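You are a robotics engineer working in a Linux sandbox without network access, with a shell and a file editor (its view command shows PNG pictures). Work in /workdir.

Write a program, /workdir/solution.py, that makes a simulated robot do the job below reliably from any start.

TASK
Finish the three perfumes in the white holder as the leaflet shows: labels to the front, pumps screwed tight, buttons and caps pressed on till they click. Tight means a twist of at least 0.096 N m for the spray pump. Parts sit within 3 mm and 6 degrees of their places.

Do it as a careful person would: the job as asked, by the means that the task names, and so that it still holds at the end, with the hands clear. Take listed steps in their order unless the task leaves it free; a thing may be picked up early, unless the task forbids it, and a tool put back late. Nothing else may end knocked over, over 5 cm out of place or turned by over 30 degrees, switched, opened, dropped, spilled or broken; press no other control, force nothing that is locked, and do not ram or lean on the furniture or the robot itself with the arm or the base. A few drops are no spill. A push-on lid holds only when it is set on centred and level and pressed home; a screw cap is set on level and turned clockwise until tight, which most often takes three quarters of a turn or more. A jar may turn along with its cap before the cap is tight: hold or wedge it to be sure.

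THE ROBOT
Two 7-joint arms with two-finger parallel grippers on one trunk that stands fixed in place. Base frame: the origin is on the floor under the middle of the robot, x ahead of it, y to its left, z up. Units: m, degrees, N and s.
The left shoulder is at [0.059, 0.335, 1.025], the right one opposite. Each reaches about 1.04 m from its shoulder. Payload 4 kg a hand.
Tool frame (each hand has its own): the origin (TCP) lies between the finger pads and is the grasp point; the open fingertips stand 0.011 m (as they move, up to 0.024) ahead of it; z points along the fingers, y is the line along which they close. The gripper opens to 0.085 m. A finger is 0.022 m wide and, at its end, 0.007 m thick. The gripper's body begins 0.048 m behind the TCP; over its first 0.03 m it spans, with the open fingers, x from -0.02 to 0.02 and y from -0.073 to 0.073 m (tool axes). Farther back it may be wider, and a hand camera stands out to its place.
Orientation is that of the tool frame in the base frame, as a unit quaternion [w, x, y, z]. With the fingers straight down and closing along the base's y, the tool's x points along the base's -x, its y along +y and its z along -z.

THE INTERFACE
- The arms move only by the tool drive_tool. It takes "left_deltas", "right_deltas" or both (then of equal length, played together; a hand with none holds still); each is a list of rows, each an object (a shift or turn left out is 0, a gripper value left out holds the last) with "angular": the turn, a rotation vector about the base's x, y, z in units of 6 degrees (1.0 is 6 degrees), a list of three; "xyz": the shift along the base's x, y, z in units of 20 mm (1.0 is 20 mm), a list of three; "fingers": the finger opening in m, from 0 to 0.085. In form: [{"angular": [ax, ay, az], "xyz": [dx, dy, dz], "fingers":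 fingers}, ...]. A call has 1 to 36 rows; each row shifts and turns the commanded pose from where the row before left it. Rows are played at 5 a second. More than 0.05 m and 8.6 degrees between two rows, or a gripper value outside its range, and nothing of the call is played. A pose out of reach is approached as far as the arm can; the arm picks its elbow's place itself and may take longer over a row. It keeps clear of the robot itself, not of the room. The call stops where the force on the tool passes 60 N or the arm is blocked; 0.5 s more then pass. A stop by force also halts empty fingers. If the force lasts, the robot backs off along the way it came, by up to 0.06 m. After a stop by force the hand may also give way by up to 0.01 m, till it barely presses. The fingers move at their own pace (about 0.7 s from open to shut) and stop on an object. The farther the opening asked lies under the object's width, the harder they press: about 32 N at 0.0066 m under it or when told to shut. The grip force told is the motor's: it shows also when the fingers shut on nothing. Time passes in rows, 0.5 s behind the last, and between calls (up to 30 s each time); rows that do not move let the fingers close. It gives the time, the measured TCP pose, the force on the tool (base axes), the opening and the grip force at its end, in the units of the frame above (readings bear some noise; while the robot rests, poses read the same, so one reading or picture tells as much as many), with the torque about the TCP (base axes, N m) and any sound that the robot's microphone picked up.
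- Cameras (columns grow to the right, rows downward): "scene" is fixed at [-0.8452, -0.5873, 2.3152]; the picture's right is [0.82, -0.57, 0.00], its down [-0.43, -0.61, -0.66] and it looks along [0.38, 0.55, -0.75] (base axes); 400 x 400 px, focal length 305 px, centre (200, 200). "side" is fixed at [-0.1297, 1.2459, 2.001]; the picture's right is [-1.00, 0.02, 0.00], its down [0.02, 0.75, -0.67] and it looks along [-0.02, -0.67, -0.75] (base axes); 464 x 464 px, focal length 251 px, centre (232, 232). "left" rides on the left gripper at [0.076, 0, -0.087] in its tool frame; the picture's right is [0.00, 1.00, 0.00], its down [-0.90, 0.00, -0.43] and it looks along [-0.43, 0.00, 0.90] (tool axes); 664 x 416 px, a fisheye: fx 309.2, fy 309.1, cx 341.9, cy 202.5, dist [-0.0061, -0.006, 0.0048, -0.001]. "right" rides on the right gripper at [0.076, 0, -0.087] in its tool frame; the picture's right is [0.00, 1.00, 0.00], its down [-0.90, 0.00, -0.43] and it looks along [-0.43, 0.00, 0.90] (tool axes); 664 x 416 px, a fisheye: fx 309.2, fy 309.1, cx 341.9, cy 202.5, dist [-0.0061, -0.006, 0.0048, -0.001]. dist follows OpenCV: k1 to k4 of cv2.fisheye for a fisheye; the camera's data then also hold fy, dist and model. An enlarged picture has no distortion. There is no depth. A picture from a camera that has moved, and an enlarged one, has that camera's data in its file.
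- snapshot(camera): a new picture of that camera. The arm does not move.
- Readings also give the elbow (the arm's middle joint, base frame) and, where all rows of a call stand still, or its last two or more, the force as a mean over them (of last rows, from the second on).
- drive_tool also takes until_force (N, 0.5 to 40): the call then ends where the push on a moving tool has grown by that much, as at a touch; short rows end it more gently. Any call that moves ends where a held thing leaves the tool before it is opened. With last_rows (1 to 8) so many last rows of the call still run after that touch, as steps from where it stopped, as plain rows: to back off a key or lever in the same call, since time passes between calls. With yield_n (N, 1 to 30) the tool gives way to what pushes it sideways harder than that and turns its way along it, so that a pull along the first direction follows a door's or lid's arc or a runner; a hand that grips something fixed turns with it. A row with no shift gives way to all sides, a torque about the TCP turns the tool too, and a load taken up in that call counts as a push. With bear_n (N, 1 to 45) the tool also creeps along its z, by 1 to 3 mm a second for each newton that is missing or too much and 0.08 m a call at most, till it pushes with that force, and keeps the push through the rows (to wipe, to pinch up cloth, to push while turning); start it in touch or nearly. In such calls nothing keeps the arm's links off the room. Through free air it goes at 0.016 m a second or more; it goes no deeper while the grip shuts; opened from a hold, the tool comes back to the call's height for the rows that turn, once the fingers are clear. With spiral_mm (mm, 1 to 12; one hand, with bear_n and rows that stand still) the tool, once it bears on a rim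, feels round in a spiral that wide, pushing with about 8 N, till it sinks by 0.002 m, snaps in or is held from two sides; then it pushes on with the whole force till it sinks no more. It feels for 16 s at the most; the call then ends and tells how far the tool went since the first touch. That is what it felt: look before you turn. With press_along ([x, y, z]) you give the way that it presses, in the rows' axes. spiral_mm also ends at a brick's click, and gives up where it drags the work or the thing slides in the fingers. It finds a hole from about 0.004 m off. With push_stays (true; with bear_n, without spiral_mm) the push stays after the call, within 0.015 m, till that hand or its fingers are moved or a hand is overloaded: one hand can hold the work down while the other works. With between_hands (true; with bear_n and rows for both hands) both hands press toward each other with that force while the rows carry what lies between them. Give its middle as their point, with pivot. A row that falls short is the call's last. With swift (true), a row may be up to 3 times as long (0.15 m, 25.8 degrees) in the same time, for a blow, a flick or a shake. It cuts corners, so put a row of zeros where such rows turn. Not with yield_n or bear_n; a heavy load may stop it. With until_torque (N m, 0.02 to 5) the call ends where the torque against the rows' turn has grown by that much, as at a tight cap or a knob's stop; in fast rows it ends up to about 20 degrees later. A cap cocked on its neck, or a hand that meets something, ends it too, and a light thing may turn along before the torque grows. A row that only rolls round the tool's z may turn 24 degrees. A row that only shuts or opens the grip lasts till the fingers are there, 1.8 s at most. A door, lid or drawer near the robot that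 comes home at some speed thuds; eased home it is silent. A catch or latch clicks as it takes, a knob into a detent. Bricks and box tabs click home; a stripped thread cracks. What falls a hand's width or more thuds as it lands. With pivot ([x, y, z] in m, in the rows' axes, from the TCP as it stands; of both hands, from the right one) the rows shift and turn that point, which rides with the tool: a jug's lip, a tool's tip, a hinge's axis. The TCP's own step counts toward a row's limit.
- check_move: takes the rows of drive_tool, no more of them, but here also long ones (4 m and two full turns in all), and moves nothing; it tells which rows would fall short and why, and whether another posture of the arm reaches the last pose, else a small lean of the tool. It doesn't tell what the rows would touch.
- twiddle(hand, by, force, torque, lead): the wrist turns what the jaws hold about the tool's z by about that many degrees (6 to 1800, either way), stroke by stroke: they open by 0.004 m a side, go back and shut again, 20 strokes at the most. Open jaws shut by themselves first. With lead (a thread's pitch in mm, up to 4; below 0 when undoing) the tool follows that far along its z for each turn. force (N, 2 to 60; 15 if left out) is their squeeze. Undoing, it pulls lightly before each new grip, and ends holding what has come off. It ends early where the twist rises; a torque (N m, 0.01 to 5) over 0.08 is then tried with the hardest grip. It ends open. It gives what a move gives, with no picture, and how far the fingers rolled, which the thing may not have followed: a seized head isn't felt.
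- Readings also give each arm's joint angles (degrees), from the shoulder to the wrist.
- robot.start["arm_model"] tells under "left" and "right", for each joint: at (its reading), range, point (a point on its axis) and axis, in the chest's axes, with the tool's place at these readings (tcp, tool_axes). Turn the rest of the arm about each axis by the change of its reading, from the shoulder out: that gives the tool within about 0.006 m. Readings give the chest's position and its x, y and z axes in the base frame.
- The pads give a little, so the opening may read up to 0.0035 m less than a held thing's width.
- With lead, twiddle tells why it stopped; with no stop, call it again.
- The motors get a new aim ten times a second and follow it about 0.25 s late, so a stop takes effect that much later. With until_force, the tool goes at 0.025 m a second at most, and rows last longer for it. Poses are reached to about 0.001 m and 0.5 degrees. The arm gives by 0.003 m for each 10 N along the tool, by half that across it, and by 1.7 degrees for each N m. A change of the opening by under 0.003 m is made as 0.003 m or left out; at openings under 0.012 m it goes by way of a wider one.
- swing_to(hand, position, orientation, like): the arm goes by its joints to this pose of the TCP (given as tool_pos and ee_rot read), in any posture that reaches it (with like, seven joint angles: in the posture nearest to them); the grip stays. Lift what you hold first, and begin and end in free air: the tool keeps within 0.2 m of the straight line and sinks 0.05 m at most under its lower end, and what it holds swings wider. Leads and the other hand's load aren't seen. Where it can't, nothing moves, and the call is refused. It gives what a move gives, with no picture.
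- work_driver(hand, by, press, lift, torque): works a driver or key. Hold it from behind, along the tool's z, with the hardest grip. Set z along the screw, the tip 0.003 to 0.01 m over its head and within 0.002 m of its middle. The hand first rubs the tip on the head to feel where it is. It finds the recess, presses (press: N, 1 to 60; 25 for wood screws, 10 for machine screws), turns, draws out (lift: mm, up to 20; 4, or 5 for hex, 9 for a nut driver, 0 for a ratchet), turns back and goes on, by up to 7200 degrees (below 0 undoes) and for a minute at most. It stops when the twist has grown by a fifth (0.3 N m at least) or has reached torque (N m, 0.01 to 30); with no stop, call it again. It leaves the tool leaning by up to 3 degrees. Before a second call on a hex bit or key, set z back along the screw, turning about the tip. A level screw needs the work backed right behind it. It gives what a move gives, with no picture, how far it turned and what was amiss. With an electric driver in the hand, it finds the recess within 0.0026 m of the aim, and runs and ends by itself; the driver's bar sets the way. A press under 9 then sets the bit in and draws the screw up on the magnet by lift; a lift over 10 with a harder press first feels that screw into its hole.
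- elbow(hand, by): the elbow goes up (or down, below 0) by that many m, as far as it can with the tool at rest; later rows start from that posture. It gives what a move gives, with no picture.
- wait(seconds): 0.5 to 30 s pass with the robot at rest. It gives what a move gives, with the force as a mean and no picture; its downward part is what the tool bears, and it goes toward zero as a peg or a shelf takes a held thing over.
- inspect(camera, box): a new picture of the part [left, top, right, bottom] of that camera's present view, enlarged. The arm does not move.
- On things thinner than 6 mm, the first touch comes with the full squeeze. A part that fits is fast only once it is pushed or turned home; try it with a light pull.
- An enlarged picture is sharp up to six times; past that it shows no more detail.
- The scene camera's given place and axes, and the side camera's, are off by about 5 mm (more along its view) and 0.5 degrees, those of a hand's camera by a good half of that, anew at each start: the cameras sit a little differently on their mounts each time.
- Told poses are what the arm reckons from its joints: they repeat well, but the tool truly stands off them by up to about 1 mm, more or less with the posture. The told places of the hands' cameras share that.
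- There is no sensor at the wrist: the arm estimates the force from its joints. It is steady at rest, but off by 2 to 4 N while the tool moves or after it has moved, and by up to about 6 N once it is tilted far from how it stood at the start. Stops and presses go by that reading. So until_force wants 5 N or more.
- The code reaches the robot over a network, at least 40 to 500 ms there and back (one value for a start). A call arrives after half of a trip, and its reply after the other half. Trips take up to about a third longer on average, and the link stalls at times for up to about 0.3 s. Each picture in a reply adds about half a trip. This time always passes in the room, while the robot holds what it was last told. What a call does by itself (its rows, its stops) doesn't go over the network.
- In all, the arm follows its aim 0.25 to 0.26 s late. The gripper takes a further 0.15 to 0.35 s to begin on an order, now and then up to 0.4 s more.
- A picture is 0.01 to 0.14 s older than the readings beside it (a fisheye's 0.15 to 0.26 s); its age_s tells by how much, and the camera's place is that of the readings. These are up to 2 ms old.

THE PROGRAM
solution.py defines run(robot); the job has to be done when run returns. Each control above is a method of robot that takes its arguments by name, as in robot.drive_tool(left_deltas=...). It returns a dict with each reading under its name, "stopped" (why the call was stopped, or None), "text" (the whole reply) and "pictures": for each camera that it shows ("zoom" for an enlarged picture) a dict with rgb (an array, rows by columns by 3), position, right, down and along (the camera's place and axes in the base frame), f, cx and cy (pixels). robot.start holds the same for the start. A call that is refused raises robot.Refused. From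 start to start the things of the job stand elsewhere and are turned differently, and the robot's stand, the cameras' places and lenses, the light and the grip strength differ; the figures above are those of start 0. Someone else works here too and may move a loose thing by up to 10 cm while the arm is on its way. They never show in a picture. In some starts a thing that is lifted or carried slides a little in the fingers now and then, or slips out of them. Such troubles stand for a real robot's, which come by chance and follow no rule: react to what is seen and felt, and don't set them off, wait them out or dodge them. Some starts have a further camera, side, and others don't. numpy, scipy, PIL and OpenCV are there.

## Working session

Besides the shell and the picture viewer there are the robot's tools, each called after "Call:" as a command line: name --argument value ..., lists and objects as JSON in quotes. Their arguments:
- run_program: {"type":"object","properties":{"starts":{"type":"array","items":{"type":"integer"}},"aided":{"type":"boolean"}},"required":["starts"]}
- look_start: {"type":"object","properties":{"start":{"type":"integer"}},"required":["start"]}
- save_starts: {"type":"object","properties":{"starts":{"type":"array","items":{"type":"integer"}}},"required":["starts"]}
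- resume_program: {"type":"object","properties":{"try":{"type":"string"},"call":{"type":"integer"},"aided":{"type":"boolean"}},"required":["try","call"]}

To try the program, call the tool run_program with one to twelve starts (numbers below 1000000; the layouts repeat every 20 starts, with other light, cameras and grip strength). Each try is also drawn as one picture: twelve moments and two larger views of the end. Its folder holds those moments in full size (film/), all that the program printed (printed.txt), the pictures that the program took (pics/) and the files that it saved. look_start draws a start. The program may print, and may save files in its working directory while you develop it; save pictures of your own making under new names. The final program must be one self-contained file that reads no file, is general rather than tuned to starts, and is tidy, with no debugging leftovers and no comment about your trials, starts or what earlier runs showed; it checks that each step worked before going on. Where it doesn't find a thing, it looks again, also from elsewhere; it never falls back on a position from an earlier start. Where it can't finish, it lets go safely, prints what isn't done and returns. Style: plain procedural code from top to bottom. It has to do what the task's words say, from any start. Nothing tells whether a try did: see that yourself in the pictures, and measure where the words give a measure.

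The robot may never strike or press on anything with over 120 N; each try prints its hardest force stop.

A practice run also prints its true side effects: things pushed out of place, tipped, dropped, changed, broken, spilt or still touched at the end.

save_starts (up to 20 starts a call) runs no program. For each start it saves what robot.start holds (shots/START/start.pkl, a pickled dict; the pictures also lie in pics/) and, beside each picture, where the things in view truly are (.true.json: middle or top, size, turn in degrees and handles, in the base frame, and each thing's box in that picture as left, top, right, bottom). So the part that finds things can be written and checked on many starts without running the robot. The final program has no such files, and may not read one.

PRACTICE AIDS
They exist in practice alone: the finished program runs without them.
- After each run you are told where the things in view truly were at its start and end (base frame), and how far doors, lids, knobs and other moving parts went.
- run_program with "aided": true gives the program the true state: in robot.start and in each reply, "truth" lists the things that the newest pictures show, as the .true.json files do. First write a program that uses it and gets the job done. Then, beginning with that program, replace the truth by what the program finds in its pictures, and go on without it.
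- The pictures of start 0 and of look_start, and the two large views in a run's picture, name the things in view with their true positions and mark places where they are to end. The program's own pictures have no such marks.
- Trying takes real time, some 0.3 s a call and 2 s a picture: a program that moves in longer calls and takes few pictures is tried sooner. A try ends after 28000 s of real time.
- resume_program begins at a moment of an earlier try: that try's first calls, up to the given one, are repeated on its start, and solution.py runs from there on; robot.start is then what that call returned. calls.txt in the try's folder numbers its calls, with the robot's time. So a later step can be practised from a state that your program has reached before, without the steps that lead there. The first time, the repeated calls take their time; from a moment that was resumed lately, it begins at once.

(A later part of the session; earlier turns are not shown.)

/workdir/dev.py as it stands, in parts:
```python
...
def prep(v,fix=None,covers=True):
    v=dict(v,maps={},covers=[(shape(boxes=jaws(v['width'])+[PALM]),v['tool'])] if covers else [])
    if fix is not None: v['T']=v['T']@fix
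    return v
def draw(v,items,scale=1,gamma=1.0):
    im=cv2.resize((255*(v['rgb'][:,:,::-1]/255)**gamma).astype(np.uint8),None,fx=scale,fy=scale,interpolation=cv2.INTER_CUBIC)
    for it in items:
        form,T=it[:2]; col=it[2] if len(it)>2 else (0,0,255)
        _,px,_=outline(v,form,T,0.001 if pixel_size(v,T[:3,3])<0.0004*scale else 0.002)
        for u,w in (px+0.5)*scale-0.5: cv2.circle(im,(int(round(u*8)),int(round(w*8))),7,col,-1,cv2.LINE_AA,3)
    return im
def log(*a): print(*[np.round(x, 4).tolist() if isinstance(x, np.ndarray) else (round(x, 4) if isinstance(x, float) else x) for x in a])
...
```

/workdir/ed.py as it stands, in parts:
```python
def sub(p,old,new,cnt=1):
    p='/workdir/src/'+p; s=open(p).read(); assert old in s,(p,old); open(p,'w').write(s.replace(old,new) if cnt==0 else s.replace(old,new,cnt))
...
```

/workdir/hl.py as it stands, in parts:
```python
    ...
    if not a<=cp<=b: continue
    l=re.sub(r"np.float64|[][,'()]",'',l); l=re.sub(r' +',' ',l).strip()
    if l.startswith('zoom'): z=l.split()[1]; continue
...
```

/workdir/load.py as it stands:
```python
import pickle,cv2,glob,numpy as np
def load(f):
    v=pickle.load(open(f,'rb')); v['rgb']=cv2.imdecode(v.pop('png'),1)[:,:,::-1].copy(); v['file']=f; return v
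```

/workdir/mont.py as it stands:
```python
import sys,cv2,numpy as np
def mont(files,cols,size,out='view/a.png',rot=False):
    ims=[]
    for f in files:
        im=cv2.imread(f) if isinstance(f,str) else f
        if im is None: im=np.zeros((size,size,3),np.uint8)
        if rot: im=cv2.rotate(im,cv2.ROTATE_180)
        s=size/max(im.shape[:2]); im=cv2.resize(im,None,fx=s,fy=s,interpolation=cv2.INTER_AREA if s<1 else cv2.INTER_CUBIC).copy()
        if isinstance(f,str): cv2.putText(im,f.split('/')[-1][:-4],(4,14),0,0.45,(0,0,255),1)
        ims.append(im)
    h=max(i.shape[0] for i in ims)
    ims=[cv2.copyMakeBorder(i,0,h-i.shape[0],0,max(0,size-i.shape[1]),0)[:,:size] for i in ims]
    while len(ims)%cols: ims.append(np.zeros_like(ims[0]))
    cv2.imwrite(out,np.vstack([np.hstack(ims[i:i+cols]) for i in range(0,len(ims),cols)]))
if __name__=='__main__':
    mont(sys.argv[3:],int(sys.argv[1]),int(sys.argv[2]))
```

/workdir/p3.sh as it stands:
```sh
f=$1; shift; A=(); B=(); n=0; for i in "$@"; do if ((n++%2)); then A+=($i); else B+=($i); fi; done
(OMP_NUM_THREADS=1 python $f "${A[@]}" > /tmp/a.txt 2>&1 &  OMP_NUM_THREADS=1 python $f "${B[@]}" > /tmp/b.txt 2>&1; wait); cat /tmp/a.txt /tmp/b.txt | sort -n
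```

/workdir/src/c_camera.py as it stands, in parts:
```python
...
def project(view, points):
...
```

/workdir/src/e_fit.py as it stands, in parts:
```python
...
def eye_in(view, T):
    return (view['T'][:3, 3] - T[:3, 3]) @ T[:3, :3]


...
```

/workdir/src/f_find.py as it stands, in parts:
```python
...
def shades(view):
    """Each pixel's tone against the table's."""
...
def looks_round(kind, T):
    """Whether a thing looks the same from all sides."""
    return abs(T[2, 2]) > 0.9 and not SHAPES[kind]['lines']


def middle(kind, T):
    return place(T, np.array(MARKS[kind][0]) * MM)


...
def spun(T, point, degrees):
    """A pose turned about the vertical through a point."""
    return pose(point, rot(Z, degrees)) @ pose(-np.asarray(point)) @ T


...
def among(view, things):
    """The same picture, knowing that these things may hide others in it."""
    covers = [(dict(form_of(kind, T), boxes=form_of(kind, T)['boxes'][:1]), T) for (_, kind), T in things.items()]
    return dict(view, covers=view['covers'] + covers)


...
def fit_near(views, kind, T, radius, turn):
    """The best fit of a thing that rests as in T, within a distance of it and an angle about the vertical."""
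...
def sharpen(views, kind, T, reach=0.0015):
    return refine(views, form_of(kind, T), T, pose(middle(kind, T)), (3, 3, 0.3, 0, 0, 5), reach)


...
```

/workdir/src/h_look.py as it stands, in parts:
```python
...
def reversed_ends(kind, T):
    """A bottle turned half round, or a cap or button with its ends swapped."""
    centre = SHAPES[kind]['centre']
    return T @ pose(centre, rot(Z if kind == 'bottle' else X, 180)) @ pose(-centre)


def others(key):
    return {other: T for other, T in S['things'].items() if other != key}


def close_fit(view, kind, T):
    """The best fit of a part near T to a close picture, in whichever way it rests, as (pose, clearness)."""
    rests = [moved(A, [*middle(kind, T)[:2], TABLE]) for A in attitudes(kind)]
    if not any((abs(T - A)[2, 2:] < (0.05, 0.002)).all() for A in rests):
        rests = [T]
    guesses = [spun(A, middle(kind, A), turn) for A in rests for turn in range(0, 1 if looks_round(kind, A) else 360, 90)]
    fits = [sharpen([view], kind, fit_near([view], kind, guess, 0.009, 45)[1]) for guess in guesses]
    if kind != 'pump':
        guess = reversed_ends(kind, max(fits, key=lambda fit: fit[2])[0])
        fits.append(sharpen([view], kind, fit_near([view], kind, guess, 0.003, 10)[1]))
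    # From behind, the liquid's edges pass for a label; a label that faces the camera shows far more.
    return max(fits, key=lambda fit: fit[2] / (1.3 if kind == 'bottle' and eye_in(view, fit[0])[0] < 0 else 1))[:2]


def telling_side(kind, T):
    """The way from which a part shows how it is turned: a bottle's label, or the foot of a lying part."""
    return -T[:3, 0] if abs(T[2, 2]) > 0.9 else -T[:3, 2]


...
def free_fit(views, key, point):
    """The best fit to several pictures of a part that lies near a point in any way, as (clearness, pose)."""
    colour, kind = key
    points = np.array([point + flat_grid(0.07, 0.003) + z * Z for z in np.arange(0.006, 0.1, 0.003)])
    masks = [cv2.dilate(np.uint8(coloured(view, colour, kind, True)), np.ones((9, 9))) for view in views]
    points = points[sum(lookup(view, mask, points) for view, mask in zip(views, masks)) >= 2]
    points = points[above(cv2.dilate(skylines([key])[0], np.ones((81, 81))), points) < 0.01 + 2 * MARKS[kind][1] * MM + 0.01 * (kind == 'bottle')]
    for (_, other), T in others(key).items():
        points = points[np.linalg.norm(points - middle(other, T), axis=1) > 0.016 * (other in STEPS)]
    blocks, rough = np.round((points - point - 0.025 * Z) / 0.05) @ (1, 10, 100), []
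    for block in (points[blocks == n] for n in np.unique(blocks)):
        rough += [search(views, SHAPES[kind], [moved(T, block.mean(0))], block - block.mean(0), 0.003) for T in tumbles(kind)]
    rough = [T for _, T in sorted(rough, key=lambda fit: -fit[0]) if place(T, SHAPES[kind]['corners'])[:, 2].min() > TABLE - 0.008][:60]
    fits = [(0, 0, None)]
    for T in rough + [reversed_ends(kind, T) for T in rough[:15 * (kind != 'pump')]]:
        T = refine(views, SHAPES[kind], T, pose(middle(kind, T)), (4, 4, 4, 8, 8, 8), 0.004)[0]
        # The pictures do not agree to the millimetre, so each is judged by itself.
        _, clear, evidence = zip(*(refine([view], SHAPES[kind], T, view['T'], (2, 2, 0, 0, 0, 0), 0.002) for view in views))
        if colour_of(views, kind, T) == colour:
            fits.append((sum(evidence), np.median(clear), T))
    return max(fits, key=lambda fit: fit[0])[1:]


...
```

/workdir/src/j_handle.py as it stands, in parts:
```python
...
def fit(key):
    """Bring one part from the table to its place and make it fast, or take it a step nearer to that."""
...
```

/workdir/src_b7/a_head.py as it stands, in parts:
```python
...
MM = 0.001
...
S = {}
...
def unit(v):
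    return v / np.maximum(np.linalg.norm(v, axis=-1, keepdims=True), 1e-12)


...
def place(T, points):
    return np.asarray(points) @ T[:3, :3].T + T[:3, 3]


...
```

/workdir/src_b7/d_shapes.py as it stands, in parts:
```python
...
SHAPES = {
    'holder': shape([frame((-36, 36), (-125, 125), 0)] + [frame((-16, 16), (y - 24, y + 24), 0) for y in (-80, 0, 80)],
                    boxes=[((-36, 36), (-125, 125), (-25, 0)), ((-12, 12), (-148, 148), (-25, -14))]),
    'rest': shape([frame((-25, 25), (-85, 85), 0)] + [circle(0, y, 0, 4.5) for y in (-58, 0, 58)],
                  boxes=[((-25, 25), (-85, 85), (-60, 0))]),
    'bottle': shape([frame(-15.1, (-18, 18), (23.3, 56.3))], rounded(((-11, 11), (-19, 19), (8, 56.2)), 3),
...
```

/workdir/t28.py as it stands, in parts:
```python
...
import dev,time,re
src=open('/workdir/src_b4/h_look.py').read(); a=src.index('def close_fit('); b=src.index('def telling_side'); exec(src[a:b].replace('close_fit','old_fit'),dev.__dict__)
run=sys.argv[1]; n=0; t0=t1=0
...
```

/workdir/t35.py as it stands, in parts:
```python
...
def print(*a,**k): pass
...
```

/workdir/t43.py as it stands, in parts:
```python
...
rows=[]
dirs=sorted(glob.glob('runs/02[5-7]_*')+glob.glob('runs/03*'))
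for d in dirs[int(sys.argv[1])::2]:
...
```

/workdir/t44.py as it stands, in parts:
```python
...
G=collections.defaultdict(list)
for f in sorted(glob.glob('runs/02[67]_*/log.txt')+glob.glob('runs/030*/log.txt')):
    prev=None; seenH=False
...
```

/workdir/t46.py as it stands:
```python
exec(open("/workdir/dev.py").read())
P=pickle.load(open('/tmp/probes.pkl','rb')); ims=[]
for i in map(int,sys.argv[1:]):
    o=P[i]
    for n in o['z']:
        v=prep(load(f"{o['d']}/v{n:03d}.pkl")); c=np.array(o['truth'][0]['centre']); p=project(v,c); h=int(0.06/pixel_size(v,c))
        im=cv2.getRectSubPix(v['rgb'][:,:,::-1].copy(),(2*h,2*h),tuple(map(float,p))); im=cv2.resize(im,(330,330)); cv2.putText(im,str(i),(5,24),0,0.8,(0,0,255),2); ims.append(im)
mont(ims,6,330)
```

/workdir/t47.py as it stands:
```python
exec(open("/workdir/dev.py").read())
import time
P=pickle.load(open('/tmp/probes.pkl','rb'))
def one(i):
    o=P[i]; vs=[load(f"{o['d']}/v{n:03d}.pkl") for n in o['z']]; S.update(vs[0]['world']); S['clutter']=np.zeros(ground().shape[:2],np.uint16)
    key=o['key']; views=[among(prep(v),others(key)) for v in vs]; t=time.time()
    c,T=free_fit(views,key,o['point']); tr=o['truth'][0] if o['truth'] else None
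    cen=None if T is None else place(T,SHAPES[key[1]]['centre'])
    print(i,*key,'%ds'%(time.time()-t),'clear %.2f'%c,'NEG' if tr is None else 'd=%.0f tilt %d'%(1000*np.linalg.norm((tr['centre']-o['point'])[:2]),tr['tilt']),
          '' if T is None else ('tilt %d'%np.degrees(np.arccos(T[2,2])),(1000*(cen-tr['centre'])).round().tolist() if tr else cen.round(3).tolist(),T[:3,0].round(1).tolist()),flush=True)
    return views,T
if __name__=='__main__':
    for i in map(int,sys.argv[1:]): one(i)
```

```bash
cd /workdir && python t46.py 30 119 124 97 && NEG=$(python -c "
import pickle;P=pickle.load(open('/tmp/probes.pkl','rb'));print(*[i for i,o in enumerate(P) if not o['truth']][::2])") && (OMP_NUM_THREADS=1 nohup python t47.py $NEG > /tmp/neg.txt 2>&1 &) ; grep -vE "^    [lr] |^  zoom" runs/032_start2003/log.txt | sed 's/np.float64//g' | cut -c1-200 | sed -n 1,32p; grep -B6 -A1 "out of reach" runs/032_start2009/log.txt | cut -c1-250 | head -40
```

```text
CHECKPOINT 1 ('purple', 'bottle') 40.7 cpu 11
examine ('purple', 'bottle') [0.6174, 0.2819, 0.7399] [0.0, 0.0, 1.0] 0.7611 {'pink': (0.0), 'green': (0.0), 'purple': (0.9003095975232198)}
plan ('purple', 'bottle') 0.9489 left True 0.03 0.041 [119.0, 20.0, -0.0] [-90.0, 20.0, 0.0] [0.0, 7.0, 56.0] True
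sight ('purple', 'bottle') [0.6181, 0.282, 0.7399] [0.7, 0.2, 0.0] 0.6932 101
sight ('purple', 'bottle') [0.6179, 0.2819, 0.74] [-0.2, -0.1, 0.1] 0.7654 126
DROP ('purple', 'bottle') [0.6719, 0.0711, 0.7905] holder [0.6835, 0.1284, 0.7648]
TROUBLE purple bottle dropped for practice
CHECKPOINT 2 ('green', 'bottle') 93.2 cpu 16
probe ('purple', 'bottle') [0.6719, 0.0711, 0.74] ([0.6714, 0.0725, 0.7649], [-0.0, -0.01, 1.0]) 0.4433
examine ('purple', 'bottle') [0.565, 0.6249, 0.7551] [1.0, 0.0047, 0.0] 0.2873 {'pink': (0.0), 'green': (0.0), 'purple': (0.3041452634093896)}
examine ('purple', 'bottle') [0.5692, 0.6237, 0.755] [1.0, 0.0009, 0.0] 0.2261 {'pink': (0.0), 'green': (0.0), 'purple': (0.09965005832361273)}
examine ('purple', 'bottle') [0.6105, 0.5507, 0.755] [-0.0006, 1.0, 0.0] 0.2063 {'pink': (0.0), 'green': (0.0), 'purple': (0.6813526027781676)}
examine ('purple', 'bottle') [0.6091, 0.6485, 0.755] [0.0036, -1.0, 0.0] 0.2041 {'pink': (0.0), 'green': (0.0), 'purple': (0.1164534627260697)}
examine ('purple', 'bottle') [0.5585, 0.8797, 0.7551] [1.0, 0.0008, 0.0] 0.2738 {'pink': (0.0), 'green': (0.0), 'purple': (0.993916349809886)}
examine ('purple', 'bottle') [0.5472, 0.884, 0.7551] [1.0, 0.0009, 0.0] 0.2427 {'pink': (0.0), 'green': (0.0), 'purple': (0.05778798316111749)}
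examine ('purple', 'bottle') [0.573, 0.9211, 0.7551] [0.0018, -1.0, 0.0] 0.309 {'pink': (0.0), 'green': (0.0), 'purple': (0.6174254831313463)}
examine ('purple', 'bottle') [0.5325, 0.8671, 0.755] [1.0, 0.0002, 0.0] 0.2373 {'pink': (0.0), 'green': (0.0), 'purple': (0.2808988764044944)}
examine ('purple', 'bottle') [0.6302, 0.8701, 0.755] [-1.0, -0.0009, 0.0] 0.2262 {'pink': (0.0), 'green': (0.0), 'purple': (0.29722176557619595)}
examine ('purple', 'bottle') [0.5904, 0.6523, 0.7551] [0.003, -1.0, 0.0] 0.2615 {'pink': (0.0), 'green': (0.0), 'purple': (0.6898364485981309)}
examine ('purple', 'bottle') [0.6362, 0.5961, 0.7552] [-1.0, -0.0008, 0.0] 0.3385 {'pink': (0.0), 'green': (0.0), 'purple': (0.9018966644865926)}
examine ('purple', 'bottle') [0.641, 0.6, 0.7551] [-1.0, 0.0027, 0.0] 0.2157 {'pink': (0.0), 'green': (0.0), 'purple': (0.5538799414348463)}
examine ('purple', 'bottle') [0.5992, 0.5813, 0.7551] [0.0011, 1.0, 0.0] 0.2576 {'pink': (0.0), 'green': (0.0), 'purple': (0.13954794328232487)}
examine ('purple', 'bottle') [0.5997, 0.8896, 0.763] [-0.0038, 1.0, 0.0] 0.1651 {'pink': (0.0), 'green': (0.0), 'purple': (0.5348905972797161)}
examine ('purple', 'bottle') [0.5983, 0.8693, 0.7551] [-0.6744, 0.7384, 0.0] 0.0876 {'pink': (0.0), 'green': (0.0), 'purple': (0.3025944726452341)}
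examine ('purple', 'bottle') [0.5716, 0.5976, 0.7551] [1.0, 0.004, 0.0] 0.328 {'pink': (0.0), 'green': (0.0), 'purple': (0.9010088272383354)}
examine ('purple', 'bottle') [0.5676, 0.6047, 0.755] [1.0, 0.0029, 0.0] 0.2343 {'pink': (0.0), 'green': (0.0), 'purple': (0.3042633304992105)}
examine ('purple', 'bottle') [0.5686, 0.6111, 0.755] [0.9948, -0.1016, 0.0] 0.2051 {'pink': (0.0), 'green': (0.0), 'purple': (0.10877697841726619)}
examine ('purple', 'bottle') [0.6095, 0.5739, 0.7551] [-0.0039, 1.0, 0.0] 0.2924 {'pink': (0.0013015184381778742), 'green': (0.0), 'purple': (0.16095444685466379)}
examine ('purple', 'bottle') [0.6009, 0.666, 0.7551] [0.0024, -1.0, 0.0] 0.2077 {'pink': (0.0), 'green': (0.0), 'purple': (0.3188965122927387)}
examine ('purple', 'bottle') [0.5653, 0.5891, 0.755] [0.6311, 0.7757, 0.0] 0.1778 {'pink': (0.0), 'green': (0.0), 'purple': (0.0819053151321522)}
examine ('purple', 'bottle') [0.8511, 0.2079, 0.7551] [0.0964, -0.9953, 0.0] 0.2737 {'pink': (0.0), 'green': (0.0), 'purple': (0.0015424164524421595)}
examine ('purple', 'bottle') [0.8836, -0.017, 0.763] [0.0312, 0.9995, 0.0] 0.3242 {'pink': (0.0), 'green': (0.036303630363036306), 'purple': (0.11706464764123471)}
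    l 2453.4 [0.6561, 0.4829, 0.9493] [0.0, 39.5, 0.4] err [-1.2, -0.1, -0.7] F [-0.7, -2.7, -0.9] M [0.45, -0.25, 0.08] w 0.0851 J -26 27 -7 104 -42 14 59 ;  
    l 2454.5 [0.6565, 0.482, 0.9144] [-0.1, 39.7, 0.3] err [-0.8, -1.0, -0.1] F [0.9, -3.4, -2.1] M [0.45, 0.01, 0.27] w 0.0851 J -32 32 -16 106 -45 6 65 ;  
    l 2456.0 [0.6565, 0.4818, 0.9142] [-0.1, 39.7, 0.3] err [-0.8, -1.2, -0.3] F [0.8, -3.2, -2.1] M [0.41, 0.01, 0.26] w 0.0851 J -32 32 -16 106 -45 6 65 ;  
  zoom 247 left ('green', 'pump')
examine ('green', 'pump') [0.8318, 0.5545, 0.7548] [0.449, 0.8577, -0.2504] 0.139 {'pink': np.float64(0.8518747679742606), 'green': np.float64(0.0), 'purple': np.float64(0.0)}
    l 2458.3 [0.6565, 0.4823, 0.9502] [-0.1, 39.8, 0.3] err [-0.8, -0.7, 0.2] F [0.8, -3.4, -1.0] M [0.48, 0.04, 0.29] w 0.0851 J -26 27 -7 104 -43 13 60 ;  
    l 2465.3 [0.4733, -0.0622, 0.9498] [-0.1, 39.8, 0.2] err [43.2, 132.6, -0.2] F [0.8, -2.8, -0.2] M [0.31, 0.11, 0.13] w 0.0851 J 98 40 59 102 -5 28 -49 ; the pose is out of reach {'left hand out of reach, approached as far as the arm can': "row 1
TROUBLE green pump a move was stopped: the pose is out of reach
CHECKPOINT 14 ('pink', 'pump') 2465.3 cpu 562
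--
    l 3048.1 [0.6526, 0.5561, 0.9494] [0.2, 40.0, -0.3] err [0.5, -0.8, -0.6] F [0.2, -4.2, -1.3] M [0.56, -0.18, 0.32] w 0.0851 J -33 30 -4 99 -50 22 72 ;  
    l 3049.2 [0.6517, 0.5568, 0.9148] [0.2, 40.0, -0.2] err [-0.4, -0.1, 0.3] F [1.9, -2.8, 0.0] M [0.35, 0.2, 0.21] w 0.0851 J -36 34 -9 101 -57 16 81 ;  
    l 3050.7 [0.6518, 0.5566, 0.9147] [0.2, 40.0, -0.2] err [-0.3, -0.3, 0.2] F [2.0, -2.8, 0.1] M [0.36, 0.2, 0.2] w 0.0851 J -36 34 -9 101 -57 16 81 ;  
  zoom 312 left ('pink', 'pump')
examine ('pink', 'pump') [0.8307, 0.6144, 0.7548] [0.5141, 0.8204, -0.2504] 0.1571 {'pink': np.float64(0.8398972602739726), 'green': np.float64(0.0), 'purple': np.float64(0.0)}
    l 3052.8 [0.6522, 0.556, 0.9498] [0.2, 40.0, -0.2] err [0.1, -0.9, -0.2] F [1.5, -3.6, -1.9] M [0.52, -0.1, 0.15] w 0.0851 J -31 30 -2 99 -51 22 73 ;  
    l 3059.8 [0.4836, -0.0503, 0.9494] [0.1, 40.1, -0.2] err [44.5, 156.0, -0.6] F [1.1, -2.7, -0.9] M [0.37, -0.07, 0.16] w 0.0851 J 98 40 61 103 -10 26 -44 ; the pose is out of reach {'left hand out of reach, approached as far as the arm can': "row
TROUBLE pink pump a move was stopped: the pose is out of reach
CHECKPOINT 16 ('pink', 'pump') 3059.8 cpu 647
```

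View /workdir/view/a.png

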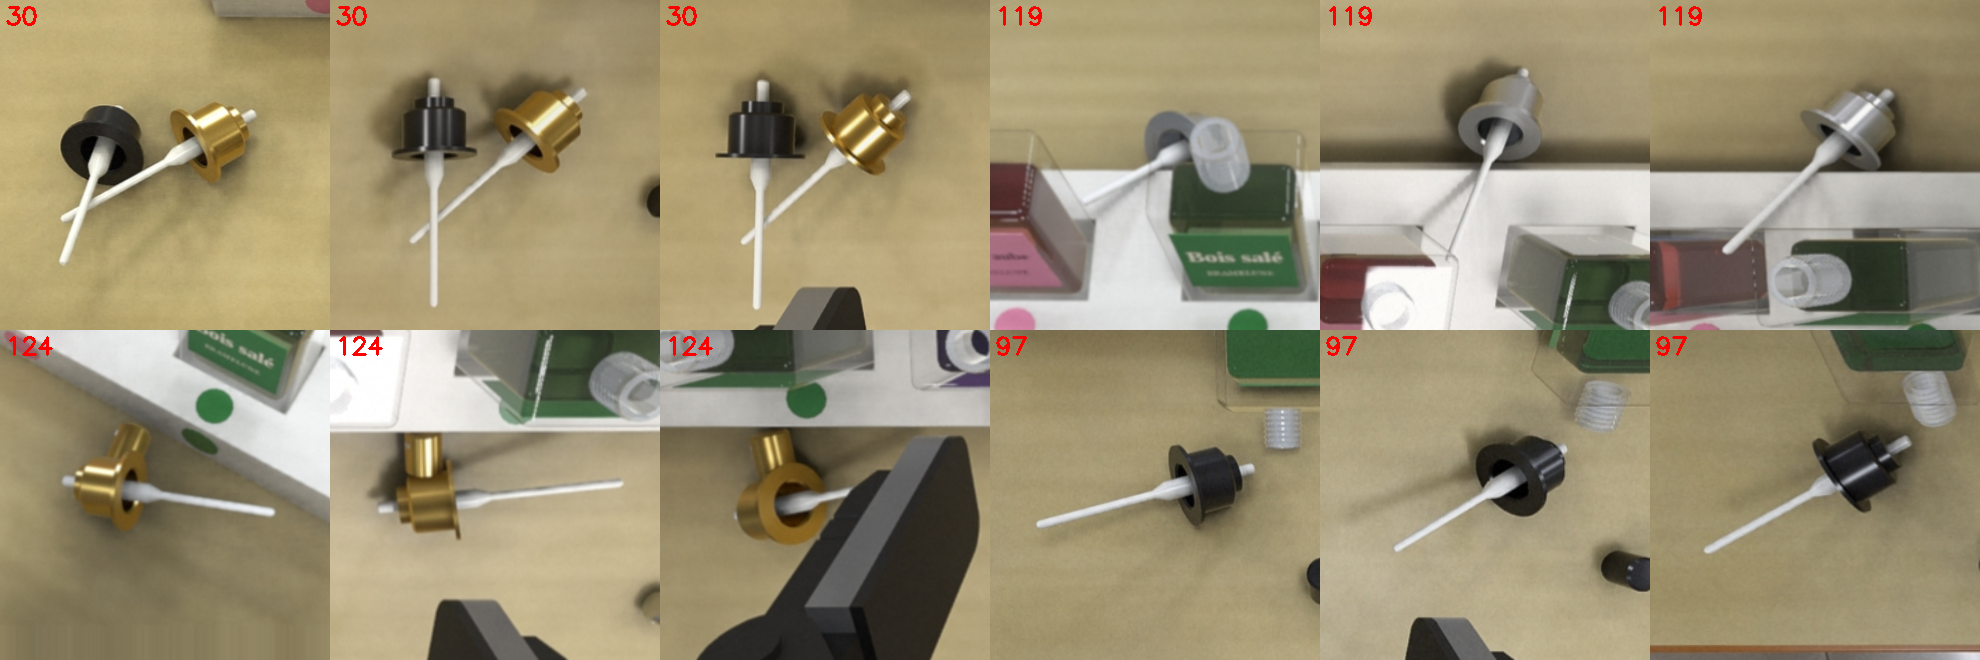

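```bash
cd /workdir && grep -vE "^    [lr] " runs/032_start2003/log.txt | sed 's/np.float64//g' | cut -c1-200 | awk '/probe .*0.5114/{f=1} f{print; n++} n>42{exit}'; cat /tmp/neg.txt
```

```text
probe ('purple', 'bottle') [0.6836, 0.0484, 0.74] ([0.6715, 0.0735, 0.7642], [0.0, -0.01, 1.0]) 0.5114
  zoom 59 right ('green', 'bottle')
examine ('green', 'bottle') [0.546, 0.304, 0.74] [0.0, 0.0, 1.0] 0.7619 {'pink': (0.0), 'green': (0.8138339920948616), 'purple': (0.0)}
plan ('green', 'bottle') 0.2874 left True 0.03 0.041 [-64.0, -0.0, 0.0] [-90.0, -0.0, 0.0] [0.0, 0.0, 54.0] True
  zoom 60 left ('sight', ('green', 'bottle'))
sight ('green', 'bottle') [0.5455, 0.3052, 0.7402] [-0.5, 1.2, 0.2] 0.7637 178
  zoom 61 left ('sight', ('green', 'bottle'))
sight ('green', 'bottle') [0.5457, 0.3049, 0.7404] [0.2, -0.2, 0.2] 0.7378 167
DROP ('green', 'bottle') [0.6805, 0.1227, 0.8569] holder [0.6835, 0.1284, 0.7648]
TROUBLE green bottle dropped for practice
CHECKPOINT 3 ('pink', 'bottle') 518.3 cpu 137
  zoom 62 left tile
  zoom 63 left tile
  zoom 64 left tile
  zoom 65 left tile
  zoom 66 right tile
  zoom 67 right tile
  zoom 68 right ('probe', ('green', 'bottle'))
  zoom 69 left ('probe', ('green', 'bottle'))
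  zoom 70 right ('probe', ('green', 'bottle'))
probe ('green', 'bottle') [0.6805, 0.1227, 0.74] ([0.6852, 0.1233, 0.7567], [-0.0, 0.4, 0.92]) 0.4985
  zoom 71 left tile
  zoom 72 left tile
  zoom 73 left tile
  zoom 74 left tile
  zoom 75 right tile
  zoom 76 right tile
  zoom 77 left tile
  zoom 78 left tile
  zoom 79 left tile
  zoom 80 left tile
  zoom 81 right tile
  zoom 82 right tile
  zoom 83 right ('probe', ('green', 'bottle'))
  zoom 84 left ('probe', ('green', 'bottle'))
  zoom 85 left ('probe', ('green', 'bottle'))
probe ('green', 'bottle') [0.6836, 0.0484, 0.74] ([0.6838, 0.1687, 0.781], [0.03, -0.99, 0.11]) 0.3089
  zoom 86 left ('probe', ('green', 'bottle'))
  zoom 87 left ('probe', ('green', 'bottle'))
  zoom 88 right ('probe', ('green', 'bottle'))
probe ('green', 'bottle') [0.6835, 0.1284, 0.74] ([0.6851, 0.1231, 0.7561], [-0.01, 0.4, 0.92]) 0.4773
  zoom 89 right ('probe', ('green', 'bottle'))
  zoom 90 left ('probe', ('green', 'bottle'))
```

```bash
cd /workdir && grep -vE "^    [lr] " runs/032_start2003/log.txt | sed 's/np.float64//g' | cut -c1-200 | grep -n -B3 -A16 "^examine ('purple', 'bottle') \[0.67"; for d in runs/032_*; do echo $d; grep -E "^examine .*bottle'\) \[0\.(6[4-9]|7[0-2])[0-9]*, [-0-9.]*, 0.76" $d/log.txt | cut -c1-100; done; cat /tmp/neg.txt
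```

```text
182-probe ('green', 'bottle') [0.6851, 0.211, 0.74] ([0.6848, 0.1232, 0.7563], [-0.0, 0.4, 0.92]) 0.4678
183-TROUBLE green bottle it is nowhere to be seen
184-  zoom 125 left ('purple', 'bottle')
185:examine ('purple', 'bottle') [0.6711, 0.0718, 0.7642] [-0.0016, 0.0091, 1.0] 0.622 {'pink': (0.0), 'green': (0.0), 'purple': (0.23289983123200636)}
186-plan ('purple', 'bottle') 0.7845 left True 0.03 0.041 [93.0, -1.0, -0.0] [-90.0, -0.0, 0.0] [0.0, 0.0, 54.0] True
187-  zoom 126 left ('sight', ('purple', 'bottle'))
188-sight ('purple', 'bottle') [0.6724, 0.0718, 0.7643] [1.3, -0.0, 0.1] 0.5616 101
189-  zoom 127 left ('sight', ('purple', 'bottle'))
190-sight ('purple', 'bottle') [0.6724, 0.0719, 0.7644] [0.0, 0.2, 0.1] 0.5515 97
191-  zoom 128 left ('held', ('purple', 'bottle'))
192-in hand ('purple', 'bottle') [7.6, -0.5, 4.5] [-0.4, -9.3, 0.6] 0.46 first 0.39 [34, 3, 16, 16, 36, 52, 56, 38, 29, 47, 22, -27]
193-  zoom 129 left ('sight', ('white', 'holder'))
194-sight ('white', 'holder') [0.6851, 0.1307, 0.7636] [-0.1, -0.3, -1.2] 0.8888 242
195-  zoom 130 left ('held', ('purple', 'bottle'))
196-in hand ('purple', 'bottle') [2.7, 0.4, 5.1] [0.3, 7.3, -0.2] 0.56 first 0.5 [77, 25, 8, 26, 68, 76, 95, 93, 78, 1, -34, 5]
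197-  zoom 131 left ('sight', ('white', 'holder'))
198-sight ('white', 'holder') [0.685, 0.1307, 0.7636] [-0.2, 0.1, -1.2] 0.8595 223
199-  zoom 132 left ('held', ('purple', 'bottle'))
200-in hand ('purple', 'bottle') [0.1, 0.0, 0.5] [0.3, 0.4, -0.1] 0.6 first 0.6 [108, 24, 43, 42, 92, 112, 127, 109, 76, 2, 0, -10]
201-  zoom 133 left ('sight', ('white', 'holder'))
runs/032_start2000
examine ('pink', 'bottle') [0.7175, 0.3899, 0.763] [0.0172, -0.9999, 0.0] 0.2787 {'pink': np.float64
examine ('pink', 'bottle') [0.717, 0.3907, 0.763] [0.014, -0.9999, 0.0] 0.3153 {'pink': np.float64(0
examine ('pink', 'bottle') [0.7181, 0.286, 0.763] [-0.0262, 0.9997, 0.0] 0.2433 {'pink': np.float64(
examine ('pink', 'bottle') [0.7067, 0.3859, 0.763] [0.0072, -1.0, 0.0] 0.3353 {'pink': np.float64(0.
examine ('pink', 'bottle') [0.7083, 0.3363, 0.7652] [-0.0053, 0.0071, 1.0] 0.7138 {'pink': np.float6
runs/032_start2001
runs/032_start2003
examine ('purple', 'bottle') [0.6711, 0.0718, 0.7642] [-0.0016, 0.0091, 1.0] 0.622 {'pink': np.float
runs/032_start2004
examine ('pink', 'bottle') [0.6747, 0.0279, 0.7643] [-0.0007, 0.0037, 1.0] 0.6494 {'pink': np.float6
runs/032_start2005
examine ('pink', 'bottle') [0.6619, 0.1288, 0.7642] [-0.0015, 0.0017, 1.0] 0.6525 {'pink': np.float6
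runs/032_start2006
runs/032_start2009
runs/032_start2010
examine ('green', 'bottle') [0.6574, -0.0058, 0.763] [-0.9639, -0.2663, 0.0] 0.2295 {'pink': np.floa
runs/032_start2011
examine ('pink', 'bottle') [0.6802, 0.315, 0.7643] [0.0008, 0.0034, 1.0] 0.735 {'pink': np.float64(0
runs/032_start2014
examine ('purple', 'bottle') [0.67, -0.0171, 0.7639] [0.0029, 0.0037, 1.0] 0.6987 {'pink': np.float6
```

```bash
cd /workdir && cat > t48.py <<'EOF'
exec(open("/workdir/dev.py").read())
v=load('runs/032_start2003/v125.pkl'); S.update(v['world']); key=('purple','bottle'); T=S['things'][key]; print(T.round(3))
view=among(prep(v),others(key)); kind='bottle'
guesses=[spun(T,middle(kind,T),a) for a in (0,90,180,270)]
fits=[sharpen([view], kind, fit_near([view], kind, guess, 0.009, 45)[1]) for guess in guesses]
for f in fits: print(f[0][:3,3].round(4),f[0][:3,0].round(2),f[1:],eye_in(view,f[0]).round(2))
ims=[draw(view,[(SHAPES[kind],fits[i][0])]) for i in (0,2)]
for n in (128,132):
    w=prep(load(f'runs/032_start2003/v{n}.pkl')); ims.append(w['rgb'][:,:,::-1].copy())
mont(ims,4,480)
EOF
python t48.py; cat /tmp/neg.txt
```

```text
[[ 0.999 -0.045  0.002  0.672]
 [ 0.045  0.999 -0.009  0.074]
 [-0.001  0.009  1.     0.764]
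 [ 0.     0.     0.     1.   ]]
[0.671  0.0728 0.7642] [ 1.    0.07 -0.  ] (np.float64(0.6148414784889078), np.float64(0.1365669942717415)) [-0.15  0.01  0.27]
[0.6706 0.0718 0.7642] [-0.7   0.71 -0.  ] (np.float64(0.3008776961796253), np.float64(0.0018817978381370111)) [0.1  0.11 0.26]
[0.6711 0.0718 0.7642] [-1.   -0.05 -0.  ] (np.float64(0.6224444452754682), np.float64(0.11790244474444402)) [0.15 0.   0.27]
[0.6716 0.072  0.7642] [-0.56 -0.83 -0.  ] (np.float64(0.3324615166464242), np.float64(0.015685682774487404)) [ 0.09 -0.12  0.27]
```

View /workdir/view/a.png

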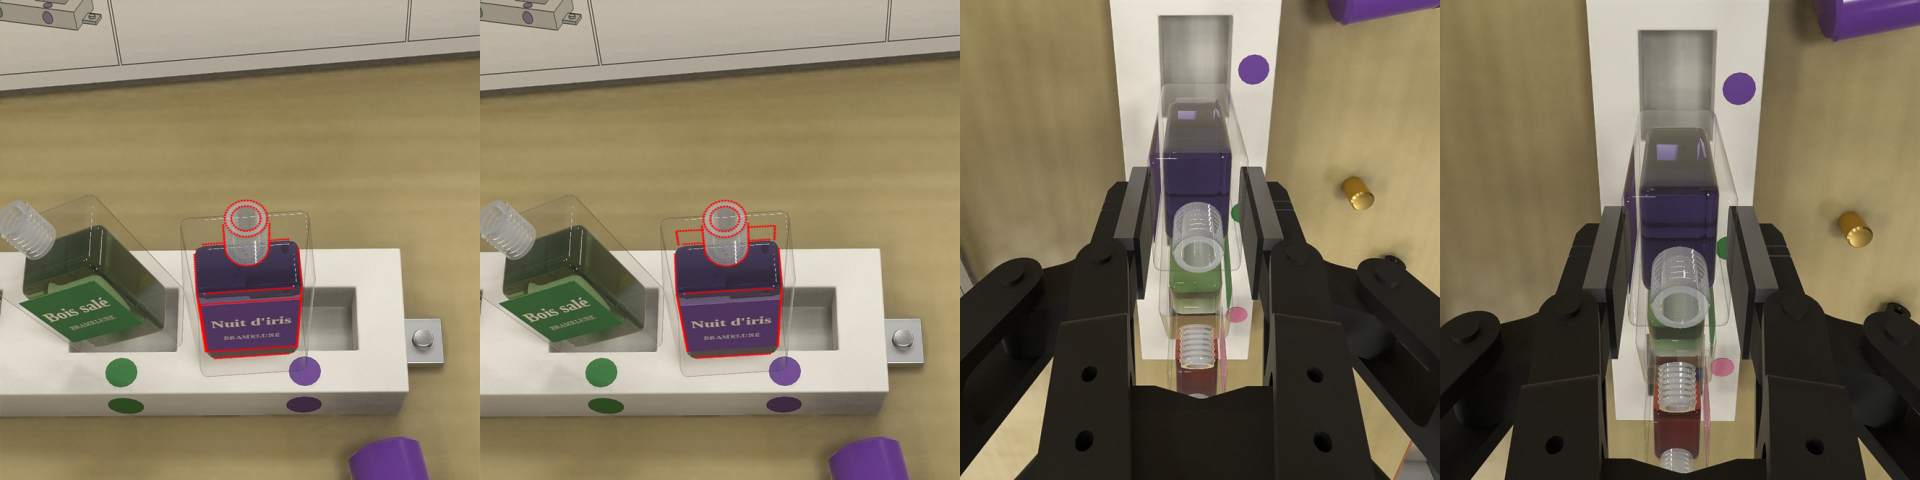

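```bash
cd /workdir && cat /tmp/neg.txt; cat > t49.py <<'EOF'
exec(open("/workdir/dev.py").read())
import re
def patch(view,T):
    y,z=np.meshgrid(np.arange(-17,17.1,0.25),np.arange(56,24,-0.25))
    u,v=np.moveaxis(project(view,place(T,np.dstack([0*y-15.1,y,z])*MM)).astype(np.float32),-1,0)
    return cv2.remap(view['rgb'],u,v,cv2.INTER_LINEAR)
out=[]
for d in sorted(glob.glob('runs/02[67]_*')+glob.glob('runs/03*'))[int(sys.argv[1])::2]:
    z=0
    for l in open(d+'/log.txt'):
        if l.startswith('  zoom'): z=int(l.split()[1])
        if l.startswith('examine') and "bottle')" in l and float(l.split(']')[2].split()[0])>0.42:
            try: v=load(f'{d}/v{z:03d}.pkl'); w=pickle.load(open(f'{d}/v{z+1:03d}.pkl','rb'))
            except FileNotFoundError: continue
            key=v['tag']; T=w['world']['things'].get(key)
            if T is None: continue
            S.update(v['world']); view=among(prep(v),others(key))
            fits=[sharpen([view],'bottle',fit_near([view],'bottle',G,0.003,10)[1]) for G in (T,reversed_ends('bottle',T))]
            front=eye_in(view,T)[0]<0; F=fits[0 if front else 1]; B=fits[1 if front else 0]
            out.append(dict(f=f'{d[5:]}/{z}',key=key,front=front,ratio=F[2]/B[2],patch=patch(view,F[0]),eye=unit(eye_in(view,F[0])-[0,0,0.04]),up=T[2,2]))
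pickle.dump(out,open(f'/tmp/lab{sys.argv[1]}.pkl','wb'))
EOF
bash p3.sh t49.py 0 1; python - <<'EOF'
import pickle,numpy as np,cv2
O=pickle.load(open('/tmp/lab0.pkl','rb'))+pickle.load(open('/tmp/lab1.pkl','rb'))
for fr in (True,False):
    r=np.sort([o['ratio'] for o in O if o['front']==fr]); print(fr,len(r),r[:8].round(2),r[-8:].round(2))
F=sorted([o for o in O if o['front']],key=lambda o:o['ratio'])[:30]; B=sorted([o for o in O if not o['front']],key=lambda o:-o['ratio'])[:30]
rows=[np.hstack([o['patch'][:,:,::-1] for o in L[i:i+15]]) for L in (F,B) for i in (0,15)]
cv2.imwrite('/workdir/view/a.png',np.vstack(rows))
EOF
```

```text
3 purple bottle 26s clear 0.31 NEG ('tilt 87', [0.688, 0.304, 0.75], [0.5, -0.0, -0.9])
  out.append(dict(f=f'{d[5:]}/{z}',key=key,front=front,ratio=F[2]/B[2],patch=patch(view,F[0]),eye=unit(eye_in(view,F[0])-[0,0,0.04]),up=T[2,2]))
/workdir/t49.py:20: RuntimeWarning: divide by zero encountered in scalar divide
True 118 [1.33 1.38 1.39 1.39 1.41 1.41 1.41 1.42] [2.17 2.23 2.23 2.56 2.73 3.03 3.86 4.2 ]
False 107 [ -inf -0.74 -0.43 -0.35 -0.18  0.43  0.56  0.57] [ 1.03  1.04  1.13  1.15  1.2   1.63  2.25 10.99]
```

View /workdir/view/a.png

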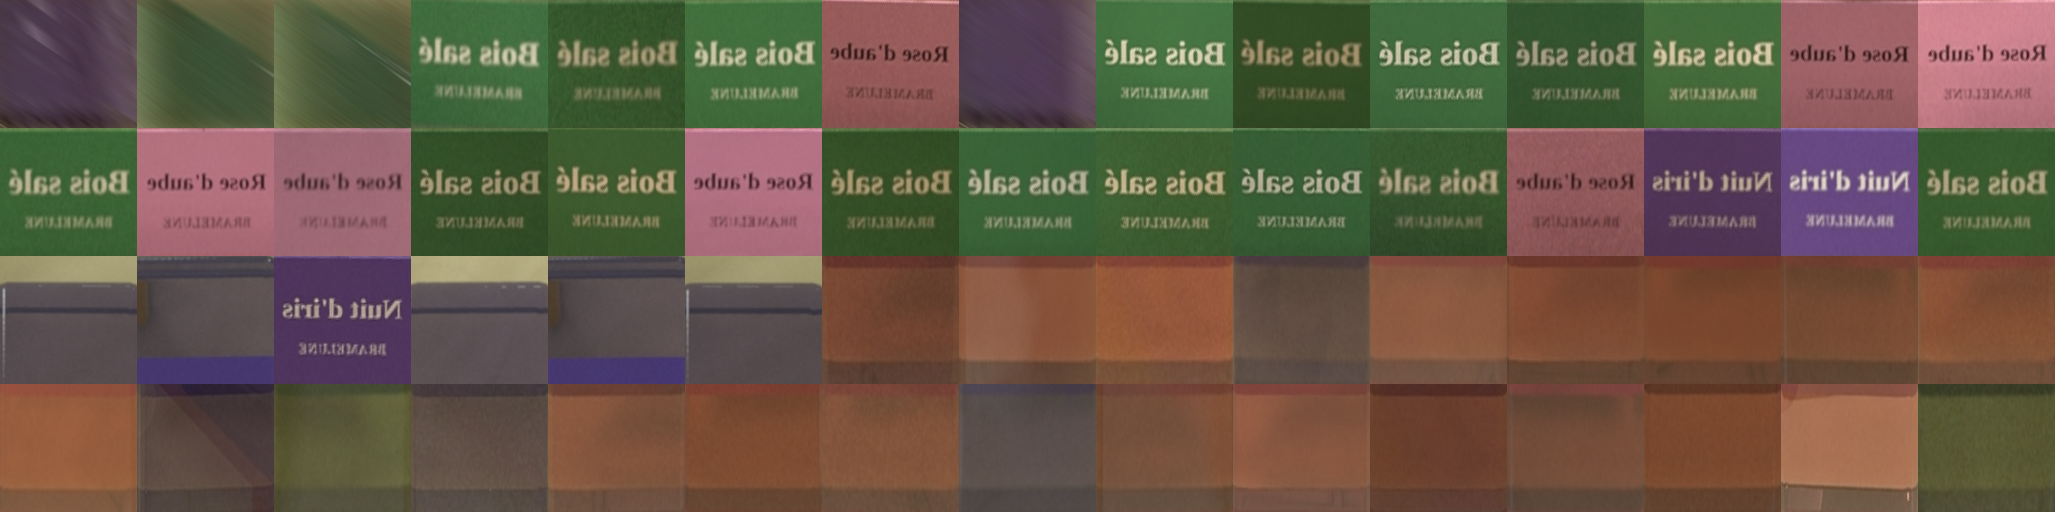

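```bash
cd /workdir && python - <<'EOF'
import pickle,numpy as np,cv2
O=pickle.load(open('/tmp/lab0.pkl','rb'))+pickle.load(open('/tmp/lab1.pkl','rb'))
def score(o,step,fn):
    L=np.log(cv2.GaussianBlur(o['patch'].astype(np.float32),(0,0),1.0)+12).mean(2)[41:69:2,12:-12:step]
    return fn(abs(np.diff(L,axis=1)))
for step in (2,4):
  for name,fn in (('mean',np.mean),('median',np.median),('p70',lambda a:np.percentile(a,70))):
    print(step,name)
    for fr in (True,False):
        r=sorted([(round(float(score(o,step,fn)),3),round(float(o['eye'][0]),2)) for o in O if o['front']==fr]); print('  ',r[:10] if fr else r[-6:])
EOF
cat /tmp/neg.txt; pgrep -af t47
```

```text
2 mean
   [(0.007, -0.01), (0.011, -0.01), (0.014, -0.0), (0.014, -0.0), (0.014, -0.0), (0.043, -0.5), (0.047, -0.56), (0.048, -0.48), (0.051, -0.56), (0.058, -0.56)]
   [(0.023, -0.82), (0.028, -0.83), (0.029, -0.84), (0.03, -0.82), (0.037, -0.83), (0.128, -0.56)]
2 median
   [(0.004, -0.01), (0.008, -0.01), (0.01, -0.0), (0.011, -0.0), (0.011, -0.0), (0.014, -0.57), (0.014, -0.56), (0.015, -0.56), (0.016, -0.56), (0.016, -0.56)]
   [(0.012, -0.56), (0.013, -0.57), (0.014, -0.83), (0.014, -0.56), (0.014, -0.56), (0.076, -0.56)]
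2 p70
   [(0.008, -0.01), (0.015, -0.01), (0.016, -0.0), (0.018, -0.0), (0.019, -0.0), (0.052, -0.56), (0.052, -0.5), (0.054, -0.48), (0.063, -0.56), (0.064, -0.56)]
   [(0.02, -0.56), (0.022, -0.56), (0.023, -0.84), (0.027, -0.83), (0.032, -0.82), (0.19, -0.56)]
4 mean
   [(0.013, -0.01), (0.021, -0.01), (0.025, -0.0), (0.026, -0.0), (0.026, -0.0), (0.059, -0.5), (0.062, -0.48), (0.077, -0.56), (0.081, -0.56), (0.085, -0.56)]
   [(0.043, -0.82), (0.054, -0.83), (0.055, -0.84), (0.055, -0.82), (0.069, -0.83), (0.198, -0.56)]
4 median
   [(0.008, -0.01), (0.014, -0.01), (0.018, -0.0), (0.019, -0.56), (0.021, -0.56), (0.021, -0.0), (0.022, -0.0), (0.023, -0.57), (0.023, -0.56), (0.023, -0.56)]
   [(0.02, -0.84), (0.02, -0.56), (0.021, -0.56), (0.025, -0.83), (0.025, -0.82), (0.117, -0.56)]
4 p70
   [(0.014, -0.01), (0.029, -0.01), (0.031, -0.0), (0.033, -0.0), (0.035, -0.0), (0.061, -0.5), (0.067, -0.48), (0.086, -0.56), (0.101, -0.56), (0.104, -0.56)]
   [(0.031, -0.56), (0.043, -0.84), (0.045, -0.83), (0.053, -0.83), (0.062, -0.82), (0.32, -0.56)]
3 purple bottle 26s clear 0.31 NEG ('tilt 87', [0.688, 0.304, 0.75], [0.5, -0.0, -0.9])
11 green pump 25s clear 0.00 NEG 
16 pink pump 0s clear 0.00 NEG 
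31 purple pump 20s clear 0.00 NEG 
```

```bash
cd /workdir && python - <<'EOF'
from ed import *
sub('h_look.py','''def close_fit(view, kind, T):
''','''def credit(view, kind, T):
    """A factor on the evidence for a fit: a label that faces the camera must show the strokes of its name."""
    if kind != 'bottle' or unit(eye_in(view, T))[0] > -0.2:
        return 1.0
    y, z = np.meshgrid(np.arange(-14, 14.1, 0.5), np.r_[39:46:0.5, 48:52:0.5])
    light = map_coordinates(shades(view)[..., 0], project(view, place(T, np.dstack([0 * y - 15.1, y, z]) * MM)).T[::-1], order=1).T
    name, blank = (np.percentile(abs(np.diff(band)), 70) for band in np.split(light, [14]))
    return np.clip((name - blank) / 0.02, 0.6, 1.6)


def close_fit(view, kind, T):
''')
sub('h_look.py','''    # From behind, the liquid's edges pass for a label; a label that faces the camera shows far more.
    return max(fits, key=lambda fit: fit[2] / (1.3 if kind == 'bottle' and eye_in(view, fit[0])[0] < 0 else 1))[:2]
''','''    return max(fits, key=lambda fit: fit[2] * credit(view, kind, fit[0]))[:2]
''')
sub('h_look.py','''    return -T[:3, 0] if abs(T[2, 2]) > 0.9 else -T[:3, 2]
''','''    return -T[:3, 0] if looks_round(kind, T) or (kind == 'bottle' and abs(T[2, 0]) < 0.7) else -T[:3, 2]
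''')
sub('h_look.py','''            fits.append((sum(evidence), np.median(clear), T))
''','''            fits.append((np.dot(evidence, [credit(view, kind, T) for view in views]), np.median(clear), T))
''')
EOF
python - <<'EOF'
s=open('/workdir/t49.py').read()
s=s.replace("patch=patch(view,F[0])","patch=patch(view,F[0]),strokes=strokes(view,F[0]),new=close_fit(view,'bottle',T)[0][:3,0]@T[:3,0]")
s=s.replace("out=[]","""def strokes(view,T):
    y, z = np.meshgrid(np.arange(-14, 14.1, 0.5), np.r_[39:46:0.5, 48:52:0.5])
    light = map_coordinates(shades(view)[..., 0], project(view, place(T, np.dstack([0 * y - 15.1, y, z]) * MM)).T[::-1], order=1).T
    name, blank = (np.percentile(abs(np.diff(band)), 70) for band in np.split(light, [14]))
    return name-blank
out=[]""")
open('/workdir/t49.py','w').write(s)
EOF
timeout 570 bash p3.sh t49.py 0 1
```

```text
  out.append(dict(f=f'{d[5:]}/{z}',key=key,front=front,ratio=F[2]/B[2],patch=patch(view,F[0]),strokes=strokes(view,F[0]),new=close_fit(view,'bottle',T)[0][:3,0]@T[:3,0],eye=unit(eye_in(view,F[0])-[0,0,0.04]),up=T[2,2]))
/workdir/t49.py:25: RuntimeWarning: divide by zero encountered in scalar divide
```

```bash
cd /workdir && python - <<'EOF'
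import pickle,numpy as np,cv2
O=pickle.load(open('/tmp/lab0.pkl','rb'))+pickle.load(open('/tmp/lab1.pkl','rb'))
for fr in (True,False):
    r=sorted([(round(float(o['strokes']),3),round(float(o['eye'][0]),2)) for o in O if o['front']==fr]); print('  ',r[:12] if fr else r[-8:])
print([(o['f'],o['key'],round(float(o['new']),2),round(float(o['up']),1),round(float(o['eye'][0]),2)) for o in O if o['new']<0.99])
EOF
cat /tmp/neg.txt
```

```text
   [(-0.001, -0.01), (0.0, -0.01), (0.001, -0.0), (0.001, -0.0), (0.003, -0.0), (0.027, -0.5), (0.033, -0.35), (0.035, -0.56), (0.035, -0.48), (0.044, -0.56), (0.045, -0.49), (0.047, -0.56)]
   [(0.001, -0.57), (0.001, -0.56), (0.001, -0.56), (0.001, -0.56), (0.001, -0.56), (0.001, -0.49), (0.001, -0.01), (0.147, -0.56)]
[('031_start1007/80', ('purple', 'bottle'), 0.0, 1.0, -0.49), ('032_start2003/125', ('purple', 'bottle'), -1.0, 1.0, -0.56), ('032_start2010/86', ('green', 'bottle'), 0.0, 1.0, -0.63)]
3 purple bottle 26s clear 0.31 NEG ('tilt 87', [0.688, 0.304, 0.75], [0.5, -0.0, -0.9])
11 green pump 25s clear 0.00 NEG 
16 pink pump 0s clear 0.00 NEG 
31 purple pump 20s clear 0.00 NEG 
33 purple pump 11s clear 0.00 NEG 
37 purple bottle 42s clear 0.00 NEG 
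39 purple bottle 65s clear 0.33 NEG ('tilt 89', [0.738, -0.133, 0.757], [-0.2, -0.1, 1.0])
41 purple bottle 52s clear 0.30 NEG ('tilt 92', [0.69, 0.06, 0.752], [0.0, -0.0, -1.0])
43 pink pump 0s clear 0.00 NEG 
46 purple bottle 40s clear 0.00 NEG 
50 purple bottle 45s clear 0.00 NEG 
```

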